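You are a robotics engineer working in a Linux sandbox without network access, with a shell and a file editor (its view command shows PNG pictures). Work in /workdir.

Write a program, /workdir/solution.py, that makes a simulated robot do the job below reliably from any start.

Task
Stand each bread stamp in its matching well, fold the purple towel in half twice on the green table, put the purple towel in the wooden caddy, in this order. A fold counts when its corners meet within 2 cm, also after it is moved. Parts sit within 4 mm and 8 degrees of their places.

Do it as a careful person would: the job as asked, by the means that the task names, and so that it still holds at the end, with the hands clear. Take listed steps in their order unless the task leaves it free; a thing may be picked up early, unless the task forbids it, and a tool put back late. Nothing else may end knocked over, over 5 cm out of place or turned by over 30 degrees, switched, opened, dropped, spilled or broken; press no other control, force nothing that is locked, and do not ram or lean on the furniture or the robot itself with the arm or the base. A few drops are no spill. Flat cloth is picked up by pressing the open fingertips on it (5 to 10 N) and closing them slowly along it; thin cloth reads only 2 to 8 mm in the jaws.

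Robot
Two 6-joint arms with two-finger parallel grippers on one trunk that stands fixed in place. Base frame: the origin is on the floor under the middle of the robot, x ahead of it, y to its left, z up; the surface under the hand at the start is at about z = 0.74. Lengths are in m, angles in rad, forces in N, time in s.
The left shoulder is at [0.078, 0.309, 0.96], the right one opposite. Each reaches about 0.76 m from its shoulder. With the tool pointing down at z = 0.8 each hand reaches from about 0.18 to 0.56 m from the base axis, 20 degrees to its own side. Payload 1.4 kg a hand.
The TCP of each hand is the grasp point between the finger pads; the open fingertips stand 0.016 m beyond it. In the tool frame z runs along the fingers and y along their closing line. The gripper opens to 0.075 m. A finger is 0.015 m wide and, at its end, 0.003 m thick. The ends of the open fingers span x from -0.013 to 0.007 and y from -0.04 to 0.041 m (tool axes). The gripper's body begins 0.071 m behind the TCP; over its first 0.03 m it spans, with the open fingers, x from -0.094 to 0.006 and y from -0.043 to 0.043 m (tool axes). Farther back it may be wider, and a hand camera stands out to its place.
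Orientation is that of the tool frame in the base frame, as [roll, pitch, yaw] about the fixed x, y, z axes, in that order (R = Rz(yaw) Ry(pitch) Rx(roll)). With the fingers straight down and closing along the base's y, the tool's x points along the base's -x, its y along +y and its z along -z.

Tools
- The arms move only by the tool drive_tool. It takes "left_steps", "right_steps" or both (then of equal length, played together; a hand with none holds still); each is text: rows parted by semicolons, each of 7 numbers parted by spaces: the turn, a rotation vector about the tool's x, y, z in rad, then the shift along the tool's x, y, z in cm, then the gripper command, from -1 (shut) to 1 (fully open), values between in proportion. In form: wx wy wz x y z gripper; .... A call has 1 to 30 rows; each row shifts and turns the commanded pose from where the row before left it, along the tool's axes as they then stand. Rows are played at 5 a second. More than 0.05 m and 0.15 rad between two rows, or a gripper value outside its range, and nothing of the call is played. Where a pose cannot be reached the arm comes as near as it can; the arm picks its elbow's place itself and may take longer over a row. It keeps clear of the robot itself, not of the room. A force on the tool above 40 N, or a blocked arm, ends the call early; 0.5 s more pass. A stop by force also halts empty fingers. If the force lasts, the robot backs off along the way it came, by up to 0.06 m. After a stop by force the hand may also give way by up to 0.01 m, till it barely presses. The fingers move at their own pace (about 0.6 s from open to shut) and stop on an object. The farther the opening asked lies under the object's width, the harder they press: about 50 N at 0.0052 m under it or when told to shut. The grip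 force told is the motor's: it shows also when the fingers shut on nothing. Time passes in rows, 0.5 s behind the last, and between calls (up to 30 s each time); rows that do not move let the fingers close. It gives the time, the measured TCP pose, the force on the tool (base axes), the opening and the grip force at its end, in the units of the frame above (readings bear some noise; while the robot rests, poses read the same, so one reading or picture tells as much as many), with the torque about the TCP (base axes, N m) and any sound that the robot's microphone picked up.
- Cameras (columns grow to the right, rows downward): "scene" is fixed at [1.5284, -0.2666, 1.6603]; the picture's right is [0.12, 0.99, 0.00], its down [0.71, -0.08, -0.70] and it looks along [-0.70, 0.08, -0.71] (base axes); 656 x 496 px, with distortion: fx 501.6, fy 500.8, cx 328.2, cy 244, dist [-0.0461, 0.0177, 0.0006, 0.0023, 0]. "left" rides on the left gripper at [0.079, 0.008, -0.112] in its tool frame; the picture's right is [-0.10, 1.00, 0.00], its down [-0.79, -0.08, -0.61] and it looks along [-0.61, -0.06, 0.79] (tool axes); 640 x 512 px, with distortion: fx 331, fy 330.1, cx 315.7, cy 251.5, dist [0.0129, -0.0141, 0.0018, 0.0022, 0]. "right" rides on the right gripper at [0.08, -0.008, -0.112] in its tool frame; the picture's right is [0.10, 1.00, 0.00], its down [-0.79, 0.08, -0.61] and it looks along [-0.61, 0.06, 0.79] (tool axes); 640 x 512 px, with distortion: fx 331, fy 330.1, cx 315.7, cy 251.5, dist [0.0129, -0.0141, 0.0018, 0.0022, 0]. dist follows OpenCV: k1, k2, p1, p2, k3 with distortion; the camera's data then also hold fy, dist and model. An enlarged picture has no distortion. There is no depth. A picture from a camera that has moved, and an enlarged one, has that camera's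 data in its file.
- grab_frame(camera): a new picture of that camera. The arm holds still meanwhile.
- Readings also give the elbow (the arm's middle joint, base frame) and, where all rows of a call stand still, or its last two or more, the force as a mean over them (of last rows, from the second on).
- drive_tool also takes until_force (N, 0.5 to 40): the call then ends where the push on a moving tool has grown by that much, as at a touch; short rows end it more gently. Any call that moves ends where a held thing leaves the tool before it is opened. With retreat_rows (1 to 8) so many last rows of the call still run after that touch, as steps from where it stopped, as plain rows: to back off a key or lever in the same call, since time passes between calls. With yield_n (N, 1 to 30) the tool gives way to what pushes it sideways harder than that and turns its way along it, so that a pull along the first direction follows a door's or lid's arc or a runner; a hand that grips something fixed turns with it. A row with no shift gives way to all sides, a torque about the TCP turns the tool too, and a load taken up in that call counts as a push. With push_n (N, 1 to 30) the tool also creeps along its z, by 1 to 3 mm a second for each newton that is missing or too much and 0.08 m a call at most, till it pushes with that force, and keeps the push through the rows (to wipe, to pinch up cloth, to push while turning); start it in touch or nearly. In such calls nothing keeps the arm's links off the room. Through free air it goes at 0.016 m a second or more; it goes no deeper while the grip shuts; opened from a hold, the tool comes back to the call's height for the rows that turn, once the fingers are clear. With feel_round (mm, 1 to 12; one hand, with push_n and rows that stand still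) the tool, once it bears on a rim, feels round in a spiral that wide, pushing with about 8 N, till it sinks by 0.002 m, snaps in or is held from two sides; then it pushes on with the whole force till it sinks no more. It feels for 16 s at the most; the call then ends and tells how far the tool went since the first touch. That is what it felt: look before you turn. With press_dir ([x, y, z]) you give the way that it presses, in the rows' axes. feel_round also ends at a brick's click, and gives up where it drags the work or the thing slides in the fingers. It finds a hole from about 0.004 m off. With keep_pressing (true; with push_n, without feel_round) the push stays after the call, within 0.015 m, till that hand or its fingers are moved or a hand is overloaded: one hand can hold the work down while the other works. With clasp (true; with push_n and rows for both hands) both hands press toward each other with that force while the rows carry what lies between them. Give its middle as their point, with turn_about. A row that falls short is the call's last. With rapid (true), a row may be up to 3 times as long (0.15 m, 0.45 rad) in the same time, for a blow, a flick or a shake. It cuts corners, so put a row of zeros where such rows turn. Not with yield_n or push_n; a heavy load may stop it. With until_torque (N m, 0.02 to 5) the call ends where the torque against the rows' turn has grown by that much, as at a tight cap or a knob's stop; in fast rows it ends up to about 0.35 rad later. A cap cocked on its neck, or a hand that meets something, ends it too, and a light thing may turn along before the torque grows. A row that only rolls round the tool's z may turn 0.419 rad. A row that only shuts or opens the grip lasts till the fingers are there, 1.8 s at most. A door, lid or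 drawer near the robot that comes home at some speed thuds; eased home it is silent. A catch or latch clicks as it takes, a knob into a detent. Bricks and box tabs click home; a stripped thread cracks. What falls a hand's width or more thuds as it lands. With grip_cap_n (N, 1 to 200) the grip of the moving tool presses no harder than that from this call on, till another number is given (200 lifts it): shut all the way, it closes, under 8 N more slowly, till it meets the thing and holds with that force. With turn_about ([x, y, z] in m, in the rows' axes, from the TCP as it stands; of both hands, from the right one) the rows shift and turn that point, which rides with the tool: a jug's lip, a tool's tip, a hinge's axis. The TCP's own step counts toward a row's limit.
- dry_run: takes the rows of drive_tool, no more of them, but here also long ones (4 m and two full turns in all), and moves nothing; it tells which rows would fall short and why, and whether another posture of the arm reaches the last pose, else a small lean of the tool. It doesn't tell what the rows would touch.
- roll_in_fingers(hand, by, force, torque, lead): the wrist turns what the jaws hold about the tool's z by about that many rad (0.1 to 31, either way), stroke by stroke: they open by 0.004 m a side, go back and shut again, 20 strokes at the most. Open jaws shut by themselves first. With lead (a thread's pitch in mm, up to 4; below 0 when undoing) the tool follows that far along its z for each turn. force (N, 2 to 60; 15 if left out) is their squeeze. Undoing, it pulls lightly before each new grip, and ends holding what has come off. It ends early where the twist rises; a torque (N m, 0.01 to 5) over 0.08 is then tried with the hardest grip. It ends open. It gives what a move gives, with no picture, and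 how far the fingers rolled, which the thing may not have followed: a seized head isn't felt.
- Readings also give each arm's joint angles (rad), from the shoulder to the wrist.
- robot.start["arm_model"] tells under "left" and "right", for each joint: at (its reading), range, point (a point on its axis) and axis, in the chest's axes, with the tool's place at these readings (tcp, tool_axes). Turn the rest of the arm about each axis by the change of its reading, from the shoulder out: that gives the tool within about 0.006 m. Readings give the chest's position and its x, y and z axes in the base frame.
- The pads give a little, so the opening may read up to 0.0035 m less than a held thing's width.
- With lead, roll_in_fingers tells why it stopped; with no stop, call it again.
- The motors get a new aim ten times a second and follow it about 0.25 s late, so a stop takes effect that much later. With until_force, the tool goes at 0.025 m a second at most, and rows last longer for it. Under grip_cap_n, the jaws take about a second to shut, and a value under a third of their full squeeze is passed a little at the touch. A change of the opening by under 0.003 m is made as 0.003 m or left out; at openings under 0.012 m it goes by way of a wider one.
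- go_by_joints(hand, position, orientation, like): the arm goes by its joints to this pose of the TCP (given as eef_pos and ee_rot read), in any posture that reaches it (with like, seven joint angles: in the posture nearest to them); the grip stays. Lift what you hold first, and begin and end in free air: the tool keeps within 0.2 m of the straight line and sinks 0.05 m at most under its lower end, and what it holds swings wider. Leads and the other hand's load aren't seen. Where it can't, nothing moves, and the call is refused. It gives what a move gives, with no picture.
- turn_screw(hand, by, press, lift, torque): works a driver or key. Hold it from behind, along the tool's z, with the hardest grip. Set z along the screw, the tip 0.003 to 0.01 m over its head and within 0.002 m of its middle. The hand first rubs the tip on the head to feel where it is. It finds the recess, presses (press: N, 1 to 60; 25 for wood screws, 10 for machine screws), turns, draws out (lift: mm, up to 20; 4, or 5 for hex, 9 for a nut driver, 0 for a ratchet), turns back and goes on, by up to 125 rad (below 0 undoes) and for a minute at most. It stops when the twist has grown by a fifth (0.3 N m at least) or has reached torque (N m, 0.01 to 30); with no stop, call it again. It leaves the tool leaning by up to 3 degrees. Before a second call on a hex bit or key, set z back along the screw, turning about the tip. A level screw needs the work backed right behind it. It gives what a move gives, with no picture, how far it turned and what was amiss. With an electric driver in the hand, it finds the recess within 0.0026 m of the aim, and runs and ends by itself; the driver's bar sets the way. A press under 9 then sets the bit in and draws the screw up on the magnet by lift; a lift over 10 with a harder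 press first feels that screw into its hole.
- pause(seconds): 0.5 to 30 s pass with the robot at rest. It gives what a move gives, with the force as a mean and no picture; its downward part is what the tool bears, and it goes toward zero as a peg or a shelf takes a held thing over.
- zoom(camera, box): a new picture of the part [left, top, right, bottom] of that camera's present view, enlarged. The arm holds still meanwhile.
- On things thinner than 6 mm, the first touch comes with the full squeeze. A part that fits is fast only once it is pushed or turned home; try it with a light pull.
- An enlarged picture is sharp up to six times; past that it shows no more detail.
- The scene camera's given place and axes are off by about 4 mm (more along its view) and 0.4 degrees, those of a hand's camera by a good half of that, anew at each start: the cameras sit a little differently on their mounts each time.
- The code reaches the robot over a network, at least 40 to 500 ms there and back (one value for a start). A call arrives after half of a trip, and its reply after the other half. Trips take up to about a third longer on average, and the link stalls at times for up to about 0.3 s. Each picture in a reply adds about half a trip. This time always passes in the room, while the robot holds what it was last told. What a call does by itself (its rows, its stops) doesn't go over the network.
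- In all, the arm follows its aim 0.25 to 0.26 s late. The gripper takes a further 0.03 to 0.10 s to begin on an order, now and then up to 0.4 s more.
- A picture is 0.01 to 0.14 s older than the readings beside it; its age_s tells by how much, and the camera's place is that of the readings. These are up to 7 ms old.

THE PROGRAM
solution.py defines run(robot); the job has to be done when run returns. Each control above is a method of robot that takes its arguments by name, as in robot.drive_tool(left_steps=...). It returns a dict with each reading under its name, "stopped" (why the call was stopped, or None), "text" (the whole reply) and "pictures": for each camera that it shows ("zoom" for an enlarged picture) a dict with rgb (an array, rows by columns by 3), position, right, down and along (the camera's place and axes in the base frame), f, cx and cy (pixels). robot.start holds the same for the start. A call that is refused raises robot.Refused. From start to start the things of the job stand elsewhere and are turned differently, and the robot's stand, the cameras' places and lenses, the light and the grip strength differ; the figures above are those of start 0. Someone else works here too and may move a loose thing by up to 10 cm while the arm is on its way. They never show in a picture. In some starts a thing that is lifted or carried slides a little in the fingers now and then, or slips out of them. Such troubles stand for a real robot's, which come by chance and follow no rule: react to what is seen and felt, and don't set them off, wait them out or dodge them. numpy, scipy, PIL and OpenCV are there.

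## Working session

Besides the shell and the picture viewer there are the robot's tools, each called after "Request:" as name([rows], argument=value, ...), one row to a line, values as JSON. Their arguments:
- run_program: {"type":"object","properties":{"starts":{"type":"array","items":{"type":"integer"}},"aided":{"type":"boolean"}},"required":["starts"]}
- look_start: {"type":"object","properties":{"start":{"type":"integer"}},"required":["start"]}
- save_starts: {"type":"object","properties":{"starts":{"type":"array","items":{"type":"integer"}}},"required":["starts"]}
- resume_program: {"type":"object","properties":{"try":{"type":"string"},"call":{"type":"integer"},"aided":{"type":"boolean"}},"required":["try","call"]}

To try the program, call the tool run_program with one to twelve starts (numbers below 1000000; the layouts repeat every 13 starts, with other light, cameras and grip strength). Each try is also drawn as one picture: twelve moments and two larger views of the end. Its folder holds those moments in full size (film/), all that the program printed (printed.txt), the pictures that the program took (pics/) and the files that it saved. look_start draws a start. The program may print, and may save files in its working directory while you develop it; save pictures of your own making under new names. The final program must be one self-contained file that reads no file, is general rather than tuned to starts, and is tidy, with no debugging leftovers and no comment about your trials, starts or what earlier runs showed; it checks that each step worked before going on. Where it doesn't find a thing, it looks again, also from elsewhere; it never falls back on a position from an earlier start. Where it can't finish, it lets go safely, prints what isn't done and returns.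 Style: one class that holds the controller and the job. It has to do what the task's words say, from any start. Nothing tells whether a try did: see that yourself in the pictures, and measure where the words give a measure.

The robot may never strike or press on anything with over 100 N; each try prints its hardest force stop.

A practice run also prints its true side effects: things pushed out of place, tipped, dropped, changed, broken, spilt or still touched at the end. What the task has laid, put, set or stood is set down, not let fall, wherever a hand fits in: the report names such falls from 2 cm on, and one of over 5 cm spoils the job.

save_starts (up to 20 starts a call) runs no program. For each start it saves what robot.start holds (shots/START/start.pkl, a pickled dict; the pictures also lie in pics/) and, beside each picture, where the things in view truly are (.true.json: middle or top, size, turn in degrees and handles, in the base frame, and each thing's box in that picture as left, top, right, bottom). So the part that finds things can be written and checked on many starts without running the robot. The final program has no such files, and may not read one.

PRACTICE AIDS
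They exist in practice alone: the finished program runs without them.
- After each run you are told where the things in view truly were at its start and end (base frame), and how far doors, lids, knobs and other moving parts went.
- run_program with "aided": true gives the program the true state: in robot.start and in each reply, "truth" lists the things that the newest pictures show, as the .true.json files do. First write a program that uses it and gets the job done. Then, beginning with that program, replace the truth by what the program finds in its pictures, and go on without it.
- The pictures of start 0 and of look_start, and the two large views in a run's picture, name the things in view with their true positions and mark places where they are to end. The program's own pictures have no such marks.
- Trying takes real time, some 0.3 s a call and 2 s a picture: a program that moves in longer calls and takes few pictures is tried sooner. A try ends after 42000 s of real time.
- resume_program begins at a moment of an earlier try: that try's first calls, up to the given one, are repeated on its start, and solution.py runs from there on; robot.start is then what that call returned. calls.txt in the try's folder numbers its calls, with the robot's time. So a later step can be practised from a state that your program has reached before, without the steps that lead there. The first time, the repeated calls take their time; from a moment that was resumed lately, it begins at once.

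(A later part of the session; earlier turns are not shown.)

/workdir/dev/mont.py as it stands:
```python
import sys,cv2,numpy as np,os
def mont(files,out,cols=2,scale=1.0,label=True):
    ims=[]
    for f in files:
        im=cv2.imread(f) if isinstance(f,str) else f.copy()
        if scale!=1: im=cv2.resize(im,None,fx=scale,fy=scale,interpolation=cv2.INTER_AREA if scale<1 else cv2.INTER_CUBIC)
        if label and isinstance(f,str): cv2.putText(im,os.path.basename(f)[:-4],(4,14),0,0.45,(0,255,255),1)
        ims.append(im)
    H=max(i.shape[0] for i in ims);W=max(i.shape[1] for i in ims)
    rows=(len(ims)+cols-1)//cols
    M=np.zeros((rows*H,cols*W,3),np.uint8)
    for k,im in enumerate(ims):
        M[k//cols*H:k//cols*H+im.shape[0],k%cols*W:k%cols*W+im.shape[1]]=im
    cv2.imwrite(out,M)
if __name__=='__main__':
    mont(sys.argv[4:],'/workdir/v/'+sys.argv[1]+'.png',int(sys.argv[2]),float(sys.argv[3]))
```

View /workdir/v/a.png

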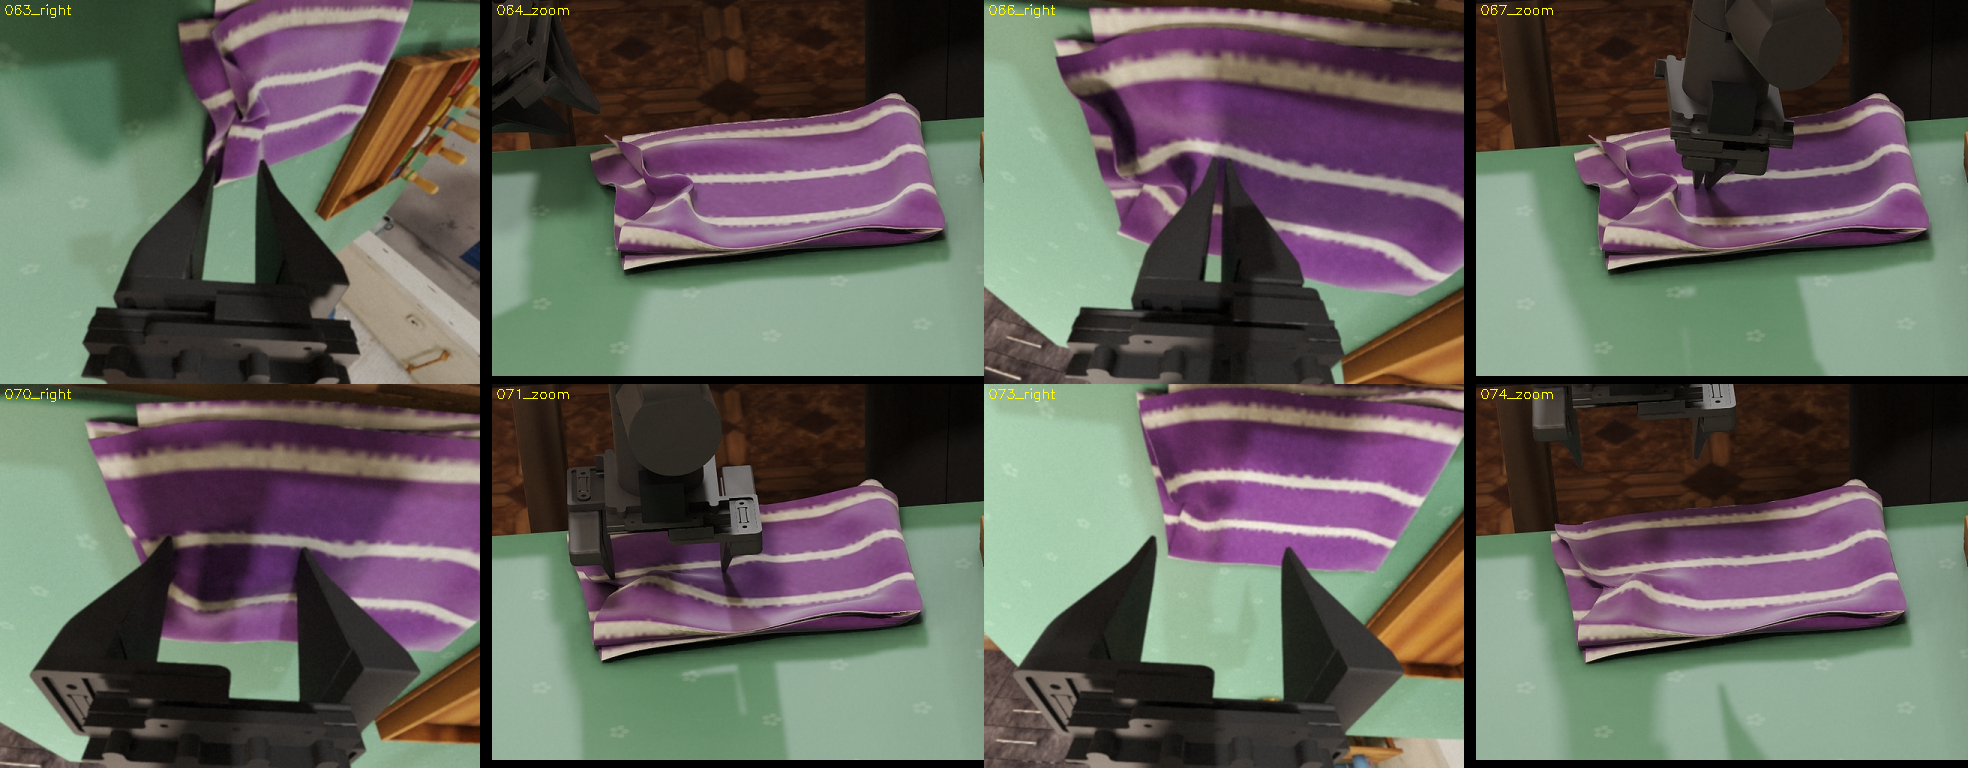

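```bash
cd /workdir; grep -v "lag" runs/061_start9/log.txt | cut -c1-200; python dev/mont.py a 4 0.72 $(ls runs/061_start9/pics/*.png | tail -8); cat src/e45.py; for d in runs/0[0-5][0-9]_start4; do echo $d $(grep TOWEL $d/log.txt 2>/dev/null | tail -1 | sed 's/.*13,23//' | cut -c1-50) $(grep -A3 "^def run" $d/solution.py | tail -3 | tr '\n' ' ' | cut -c1-110); done
```

```text
TOWEL seen #1 [[0.337, -0.192, 0.751], [0.33, -0.196, 0.744], [0.332, -0.196, 0.742], [0.331, -0.189, 0.741]] d01,02,03,12,13,23 [11. 11. 12.  3.  8.  7.] top 0.765 open 0.26
  note #3 scene [0.4021 0.0328 0.74  ] length 0.229 near [ 0.3301 -0.0372  0.74  ] axes [ 0.  0. -1.]
  note #3 edge [0.4081 0.0268 0.74  ]
  note #4 misses [[ 0.0011 -0.0007  0.    ]]
  TEXT 7 stopped in row 4 (left hand): the held thing left the tool; the commanded pose is now the measured one
  note #8 planned [[ 0.4092 -0.0309  0.74  ]] got [[ 0.4125 -0.0329  0.7459]] w [0.0035]
  note #8 hang 0.1693
TOWEL pinched #9 [[0.326, -0.19, 0.748], [0.324, -0.199, 0.744], [0.327, -0.2, 0.743], [0.326, -0.194, 0.741]] d01,02,03,12,13,23 [10. 11.  8.  3.  6.  6.] top 0.785 open 0.22
    widths 0.0035 0.0749
TOWEL up #11 [[0.368, -0.063, 0.782], [0.375, -0.064, 0.766], [0.363, -0.046, 0.766], [0.38, -0.044, 0.758]] d01,02,03,12,13,23 [17. 24. 33. 22. 22. 19.] top 0.994 open 0.07
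    widths 0.0035 0.0749
TOWEL over #13 [[0.389, 0.237, 0.799], [0.394, 0.231, 0.781], [0.429, 0.247, 0.786], [0.447, 0.215, 0.772]] d01,02,03,12,13,23 [20. 43. 68. 39. 56. 39.] top 1.003 open 0.07
    widths 0.0035 0.0749
TOWEL laid #15 [[0.418, 0.235, 0.753], [0.406, 0.228, 0.749], [0.424, 0.25, 0.749], [0.451, 0.23, 0.749]] d01,02,03,12,13,23 [14. 17. 34. 28. 45. 34.] top 0.813 open 0.23
    widths 0.0035 0.0749
TOWEL in #18 [[0.418, 0.235, 0.753], [0.406, 0.228, 0.749], [0.423, 0.251, 0.749], [0.451, 0.23, 0.749]] d01,02,03,12,13,23 [14. 17. 34. 29. 45. 35.] top 0.789 open 0.26
    widths 0.0749 0.0749
def run(robot):
    j = Dev(robot); j.load('/workdir/runs/055_start9/013_state.pkl'); j.overview.image = np.zeros((496, 656, 0))
    self = j
    points = self.folded_points(flat([self.table_corner[0] + 0.1, self.caddy.t[1] - 0.3]), 0.45)
    middle, gap = flat(points.mean(0)), 0.068
    ends = {hand: border_of(points, middle + 0.04 * X, SIDE[hand] * Y) for hand in SIDE}
    edges = {hand: border_of(points, ends[hand] - SIDE[hand] * {LEFT: 0.043, RIGHT: 0.028}[hand] * Y, X) for hand in SIDE}
    self.drive(self.swing({hand: tips_at(*self.edge_grip(hand, edges[hand] + [0, -0.02 * (hand == LEFT), 0.06], gap)[:2], FULL_OPENING) for hand in SIDE}))
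    spots, axes, azimuths = {}, {}, {}
    for hand in SIDE:
        points = towel_points(self.hand_view(hand), edges[hand], 0.005)
        edges[hand] = border_of(points, edges[hand], X)
        spots[hand], axes[hand], azimuths[hand] = self.edge_grip(hand, edges[hand], gap)
    drive = j.drive
    def spy(*a, **k):
        r = drive(*a, **k); j.z(middle + [0.04, -0.02, 0.02], 0.3, 'pinch'); return r
    j.drive = spy; Dev.save = lambda s: None
    grips = self.pinch(spots, axes, gap, -X, 0.0035)
    self.drive({hand: [self.reaching(hand, grips[hand] + 0.03 * Z, axes[hand], push=0, rows=2)] for hand in SIDE})
    self.drive({hand: [self.reaching(hand, grips[hand] + [-0.03, 0.005 * SIDE[hand], 0.16], tool_axes(azimuths[hand] - 0.15 * (hand == LEFT), 0.45 * (hand == RIGHT)))] for hand in SIDE}, pace=0.03)
    j.z(middle + [0.0, -0.0, 0.08], 0.35, 'up')
runs/007_start4 b = Bot(robot) c = np.array(things(robot.start)['wooden caddy']['centre']) for h in ('scene', L, R
runs/008_start4 j = Dev(robot) j.calibrate() T = j.robot.truth['wooden caddy']
runs/009_start4 [295. 516. 461. 381. 514. 304.] top 0.805 open 0. j = Dev(robot); j.load('/workdir/runs/008_start4/018_state.pkl'); t0 = time.time() off = j.caddy.t - f
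runs/010_start4 [ 33. 401. 452. 378. 430. 53.] top 0.769 open 0. j = Dev(robot); j.load('/workdir/runs/009_start4/017_state.pkl'); t0 = time.time() span = np.linalg.no
runs/011_start4 [14. 69. 70. 67. 70. 29.] top 1.006 open 0.08 j = Dev(robot); j.load('/workdir/runs/010_start4/010_state.pkl'); t0 = time.time() G = {h: j.goal(h) f
runs/012_start4 [172. 107. 105. 221. 232. 33.] top 1.003 open 0. j = Dev(robot); j.load('/workdir/runs/011_start4/014_state.pkl'); t0 = time.time() R = j.Rm; x = 0.42;
runs/013_start4 [314. 558. 461. 458. 554. 312.] top 0.743 open 1. j = Dev(robot); j.load('/workdir/runs/008_start4/018_state.pkl'); t0 = time.time() j.aim = {h: j.read_
runs/014_start4 [317. 561. 461. 461. 557. 317.] top 0.742 open 1. j = Dev(robot); j.load('/workdir/runs/008_start4/018_state.pkl'); t0 = time.time() j.take_over(RIGHT)
runs/015_start4 [317. 545. 462. 460. 542. 262.] top 0.786 open 0. j = Dev(robot); j.load('/workdir/runs/008_start4/018_state.pkl'); t0 = time.time() j.take_over(RIGHT)
runs/016_start4 [ 71. 461. 461. 443. 452. 64.] top 0.762 open 0. j = Dev(robot); j.load('/workdir/runs/008_start4/018_state.pkl'); t0 = time.time() j.take_over(RIGHT)
runs/017_start4 [ 69. 457. 460. 428. 438. 47.] top 0.776 open 0. j = Dev(robot); j.load('/workdir/runs/016_start4/013_state.pkl'); t0 = time.time() base = j.base d
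runs/018_start4 [ 11. 464. 460. 456. 452. 5.] top 0.778 open 0. j = Dev(robot); t0 = time.time(); j.calibrate(); log('mount', j.mount_fix, 'corner', j.table_corner, j.cad
runs/019_start4 [ 11. 464. 460. 456. 452. 5.] top 0.756 open 0. j = Dev(robot); j.load('/workdir/runs/018_start4/035_state.pkl'); t0 = time.time() log('caddy yaw', he
runs/020_start4 [ 11. 464. 460. 456. 452. 5.] top 0.756 open 0. j = Dev(robot); j.load('/workdir/runs/019_start4/005_state.pkl'); t0 = time.time() M, A = j.M, tool_ax
runs/021_start4 [33. 17. 23. 16. 10. 6.] top 0.785 open 0.26 j = Dev(robot); j.load('/workdir/runs/020_start4/005_state.pkl'); t0 = time.time() M, A = j.M, j.A
runs/022_start4 [ 39. 424. 453. 389. 418. 42.] top 0.767 open 0. j = Dev(robot); j.load('/workdir/runs/020_start4/005_state.pkl'); t0 = time.time() M, A = j.M, j.A
runs/023_start4 [10. 13. 13. 7. 4. 5.] top 0.764 open 0.27 j = Dev(robot); j.load('/workdir/runs/019_start4/003_state.pkl'); t0 = time.time() gap, s = 0.045, 0.0
runs/024_start4 [10. 13. 13. 7. 4. 5.] top 0.764 open 0.27 j = Dev(robot); j.load('/workdir/runs/023_start4/014_state.pkl'); t0 = time.time() j.drive(j.swing({RI
runs/025_start4 [ 8. 13. 10. 8. 4. 5.] top 0.776 open 0.24 j = Dev(robot); j.load('/workdir/runs/024_start4/004_state.pkl'); t0 = time.time(); j.take_over(LEFT)
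runs/026_start4 j = Dev(robot); j.load('/workdir/runs/025_start4/002_state.pkl'); t0 = time.time(); j.take_over(LEFT); j.g
runs/027_start4 [79. 68. 50. 28. 62. 63.] top 0.822 open 0.21 j = Dev(robot); j.load('/workdir/runs/025_start4/002_state.pkl'); t0 = time.time(); j.take_over(LEFT); j.g
runs/028_start4 [16. 20. 30. 16. 16. 31.] top 0.809 open 0.2 j = Dev(robot); j.load('/workdir/runs/024_start4/004_state.pkl'); t0 = time.time() view, P, K = j.stri
runs/029_start4 j = Dev(robot); j.load('/workdir/runs/028_start4/007_state.pkl'); t0 = time.time() first = True fo
runs/030_start4 [13. 23. 43. 15. 30. 32.] top 0.808 open 0.2 j = Dev(robot); j.load('/workdir/runs/028_start4/007_state.pkl'); t0 = time.time() cx, cy = j.caddy.t[
runs/031_start4 [30. 53. 50. 23. 20. 6.] top 0.804 open 0.24 j = Dev(robot); j.load('/workdir/runs/025_start4/002_state.pkl'); t0 = time.time(); j.take_over(LEFT); j.g
runs/032_start4 [22. 34. 30. 13. 10. 5.] top 0.829 open 0.24 j = Dev(robot); j.load('/workdir/runs/025_start4/002_state.pkl'); t0 = time.time() edge = flat([0.412,
runs/033_start4 [ 12. 424. 423. 416. 415. 10.] top 0.936 open 0. j = Dev(robot); j.load('/workdir/runs/019_start4/003_state.pkl'); t0 = time.time() s = 0.027; cx, cy =
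runs/034_start4 [11. 27. 18. 35. 21. 17.] top 0.772 open 0.26 j = Dev(robot); j.load('/workdir/runs/033_start4/006_state.pkl'); t0 = time.time() line = 0.395; y_ope
runs/035_start4 [11. 7. 14. 16. 8. 17.] top 0.787 open 0.26 j = Dev(robot); j.load('/workdir/runs/034_start4/002_state.pkl'); t0 = time.time() line = 0.395; y_ope
runs/036_start4 [11. 11. 20. 22. 21. 19.] top 0.771 open 0.27 j = Dev(robot); j.load('/workdir/runs/033_start4/001_state.pkl'); t0 = time.time() s, gap = 0.038, 0.0
runs/037_start4 [11. 11. 20. 22. 21. 19.] top 0.771 open 0.27 j = Dev(robot); j.load('/workdir/runs/036_start4/010_state.pkl'); t0 = time.time() j.park(RIGHT); log(
runs/038_start4 [ 4. 343. 350. 340. 347. 26.] top 0.782 open 0. j = Dev(robot); j.load('/workdir/runs/037_start4/004_state.pkl'); t0 = time.time() s, gap = 0.05, 0.06
runs/039_start4 [10. 13. 39. 21. 44. 31.] top 0.86 open 0.22 j = Dev(robot); j.load('/workdir/runs/037_start4/004_state.pkl'); t0 = time.time() edge = flat([0.402,
runs/040_start4 [18. 59. 64. 50. 54. 20.] top 0.802 open 0.24 j = Dev(robot); j.load('/workdir/runs/039_start4/004_state.pkl'); t0 = time.time() B = fingertips(*j.g
runs/041_start4 [260. 269. 261. 25. 19. 9.] top 0.799 open 0. j = Dev(robot); j.load('/workdir/runs/037_start4/004_state.pkl'); t0 = time.time() D = unit(np.array([
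runs/042_start4 [10. 13. 13. 7. 4. 5.] top 0.764 open 0.27 j = Dev(robot); j.load('/workdir/runs/024_start4/004_state.pkl'); t0 = time.time() view, P, K = j.stri
runs/043_start4 [ 9. 18. 98. 9. 91. 82.] top 0.831 open 0.24 j = Dev(robot); j.load('/workdir/runs/042_start4/004_state.pkl'); t0 = time.time() base = {LEFT: tool_
runs/044_start4 [ 9. 463. 455. 456. 448. 9.] top 0.756 open 0. j = Dev(robot); j.load('/workdir/runs/018_start4/026_state.pkl'); t0 = time.time() M, A, T = j.M, j.A,
runs/045_start4 [ 29. 424. 401. 402. 379. 30.] top 0.889 open 0. j = Dev(robot); j.load('/workdir/runs/044_start4/004_state.pkl'); t0 = time.time() M, A, T = j.M, j.A,
runs/046_start4 [ 12. 114. 121. 103. 110. 9.] top 0.799 open 0. j = Dev(robot); j.load('/workdir/runs/019_start4/003_state.pkl'); t0 = time.time() j.fold_across(); j.
runs/047_start4 [27. 28. 31. 8. 7. 5.] top 0.844 open 0.22 j = Dev(robot); j.load('/workdir/runs/046_start4/013_state.pkl'); t0 = time.time() edge = {LEFT: flat(
runs/048_start4 [16. 26. 28. 15. 15. 5.] top 0.833 open 0.21 j = Dev(robot); j.load('/workdir/runs/046_start4/013_state.pkl'); t0 = time.time() edge = {LEFT: flat(
runs/049_start4 [21. 31. 34. 14. 13. 6.] top 0.846 open 0.15 j = Dev(robot); j.load('/workdir/runs/046_start4/013_state.pkl'); t0 = time.time() edge = {LEFT: flat(
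runs/050_start4 j = Dev(robot); j.load('/workdir/runs/046_start4/011_state.pkl'); t0 = time.time() for (cx, cy), tr, s
runs/051_start4 import re j = Dev(robot); j.load('/workdir/runs/046_start4/011_state.pkl'); t0 = time.time() for (
runs/052_start4 [ 8. 13. 42. 11. 45. 50.] top 0.781 open 0.26 def run(robot): j = Dev(robot); j.load('/workdir/runs/046_start4/011_state.pkl'); t0 = time.time() j.s
```

View /workdir/v/a.png

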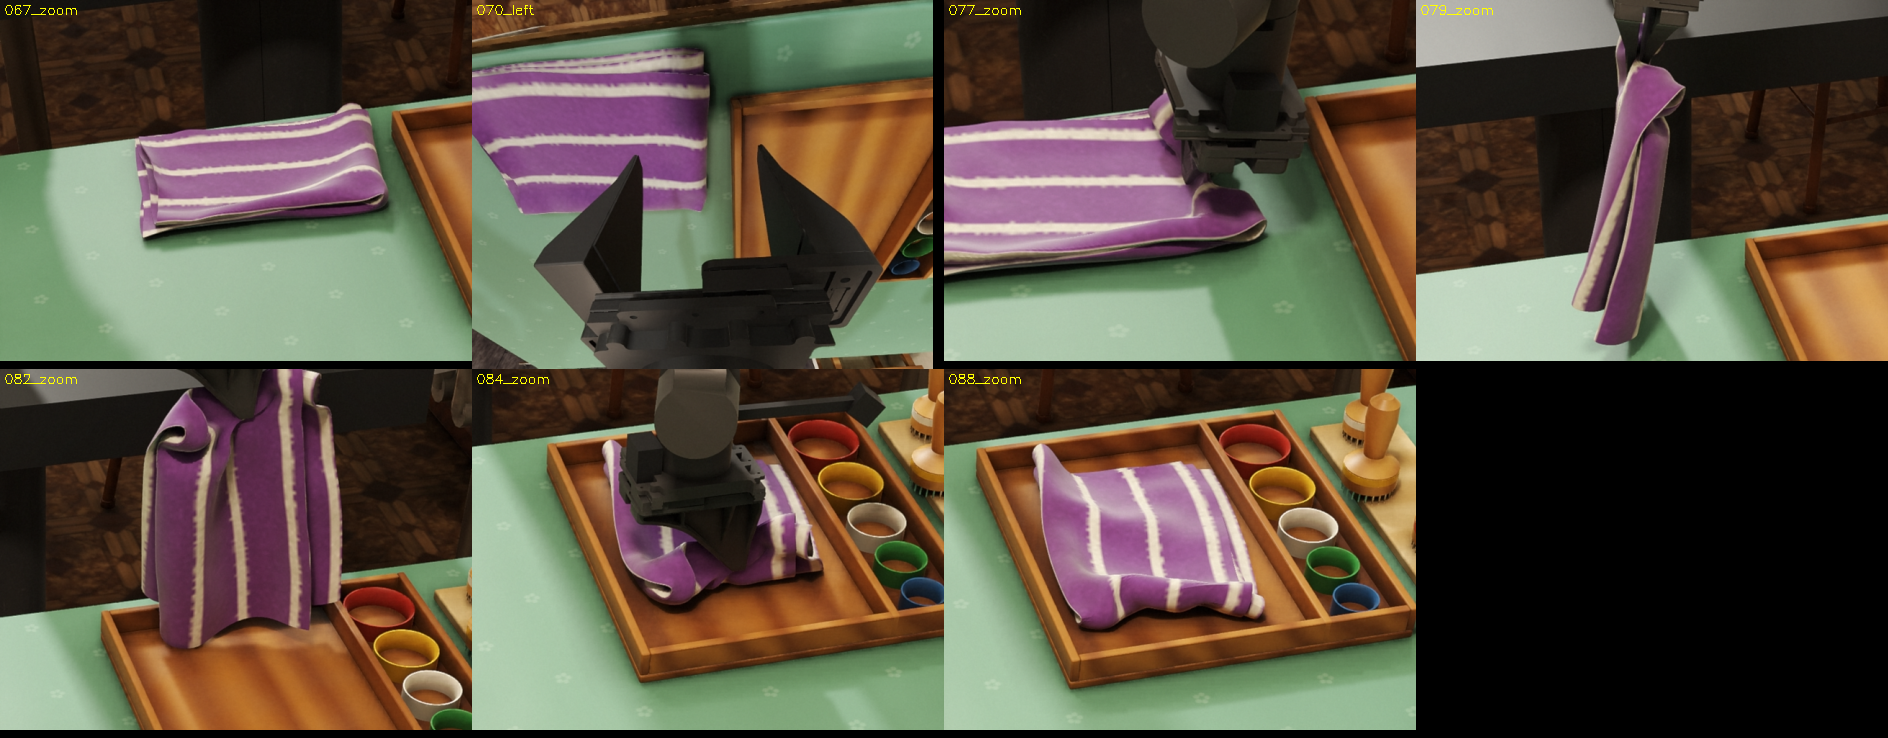

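```bash
cd /workdir; ls; ls src dev; wc -l src/*.py; cat src/build.sh src/last.sh
```

```text
dev
pics
runs
shots
solution.py
src
start0
v
dev:
a_head_old.py
b_job_old.py
base.py
colours.pkl
data.py
draw.py
f1.py
f2.py
f3.py
f4.py
f5.py
k1.py
k10.py
k11.py
k12.py
k2.py
k3.py
k4.py
k5.py
k6.py
k7.py
k8.py
k9.py
kin0.py
m1.py
m10.py
m11.py
m2.py
m3.py
m4.py
m5.py
m6.py
m7.py
m8.py
m9.py
mock.py
mont.py
n1.py
n2.py
n3.py
poses.pkl
r5.py
r6.py
r7.py
r8.py
r9.py
sight.pkl
util.py
vis.py

src:
a_head.py
b_job.py
build.sh
c_towel.py
dev_tail.py
e1.py
e10.py
e11.py
e12.py
e13.py
e14.py
e15.py
e16.py
e17.py
e18.py
e19.py
e2.py
e20.py
e21.py
e22.py
e23.py
e24.py
e25.py
e26.py
e27.py
e28.py
e29.py
e3.py
e30.py
e31.py
e32.py
e33.py
e34.py
e35.py
e36.py
e37.py
e38.py
e39.py
e4.py
e40.py
e41.py
e42.py
e43.py
e44.py
e45.py
e46.py
e47.py
e48.py
e49.py
e5.py
e50.py
e6.py
e7.py
e8.py
e9.py
last.sh
   483 src/a_head.py
   206 src/b_job.py
   208 src/c_towel.py
    60 src/dev_tail.py
    14 src/e1.py
    12 src/e10.py
    17 src/e11.py
    11 src/e12.py
    13 src/e13.py
    20 src/e14.py
    17 src/e15.py
    35 src/e16.py
    26 src/e17.py
    16 src/e18.py
    14 src/e19.py
    26 src/e2.py
     7 src/e20.py
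    21 src/e21.py
    15 src/e22.py
    13 src/e23.py
    18 src/e24.py
    10 src/e25.py
    17 src/e26.py
     9 src/e27.py
    15 src/e28.py
    18 src/e29.py
    30 src/e3.py
    13 src/e30.py
    10 src/e31.py
    25 src/e32.py
    33 src/e33.py
    29 src/e34.py
     4 src/e35.py
    22 src/e36.py
    25 src/e37.py
    26 src/e38.py
    15 src/e39.py
    20 src/e4.py
     3 src/e40.py
     5 src/e41.py
    41 src/e42.py
     3 src/e43.py
     3 src/e44.py
    21 src/e45.py
    30 src/e46.py
    22 src/e47.py
     5 src/e48.py
    14 src/e49.py
    21 src/e5.py
    15 src/e50.py
    23 src/e6.py
    33 src/e7.py
    14 src/e8.py
    29 src/e9.py
  1855 total
#!/bin/sh
# build.sh experiment.py
cd /workdir/src; cat a_head.py b_job.py $(ls c_*.py 2>/dev/null) dev_tail.py "$1" > ../solution.py; python -c "import ast;ast.parse(open('../solution.py').read())"
#!/bin/sh
# last.sh N cols scale [runs]: logs of the last runs, and their last N pictures in v/a.png (v/b.png ...)
cd /workdir; date; set -- "${1:-6}" "${2:-3}" "${3:-0.8}" "${4:-1}"; names="a b c d e f g h i j k l"
for d in $(ls -d runs/* | tail -$4); do n=${names%% *}; names=${names#* }
echo "== $n $d last call $(tail -n 1 $d/calls.txt)"; grep -v "${SKIP:-note.*lag}" $d/log.txt | cut -c1-230; grep -A22 Traceback $d/printed.txt | grep -v '\^\|~~' | cut -c1-160 | tail -7; python dev/mont.py $n $2 $3 $(ls $d/pics/*.png | tail -$1); done
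```

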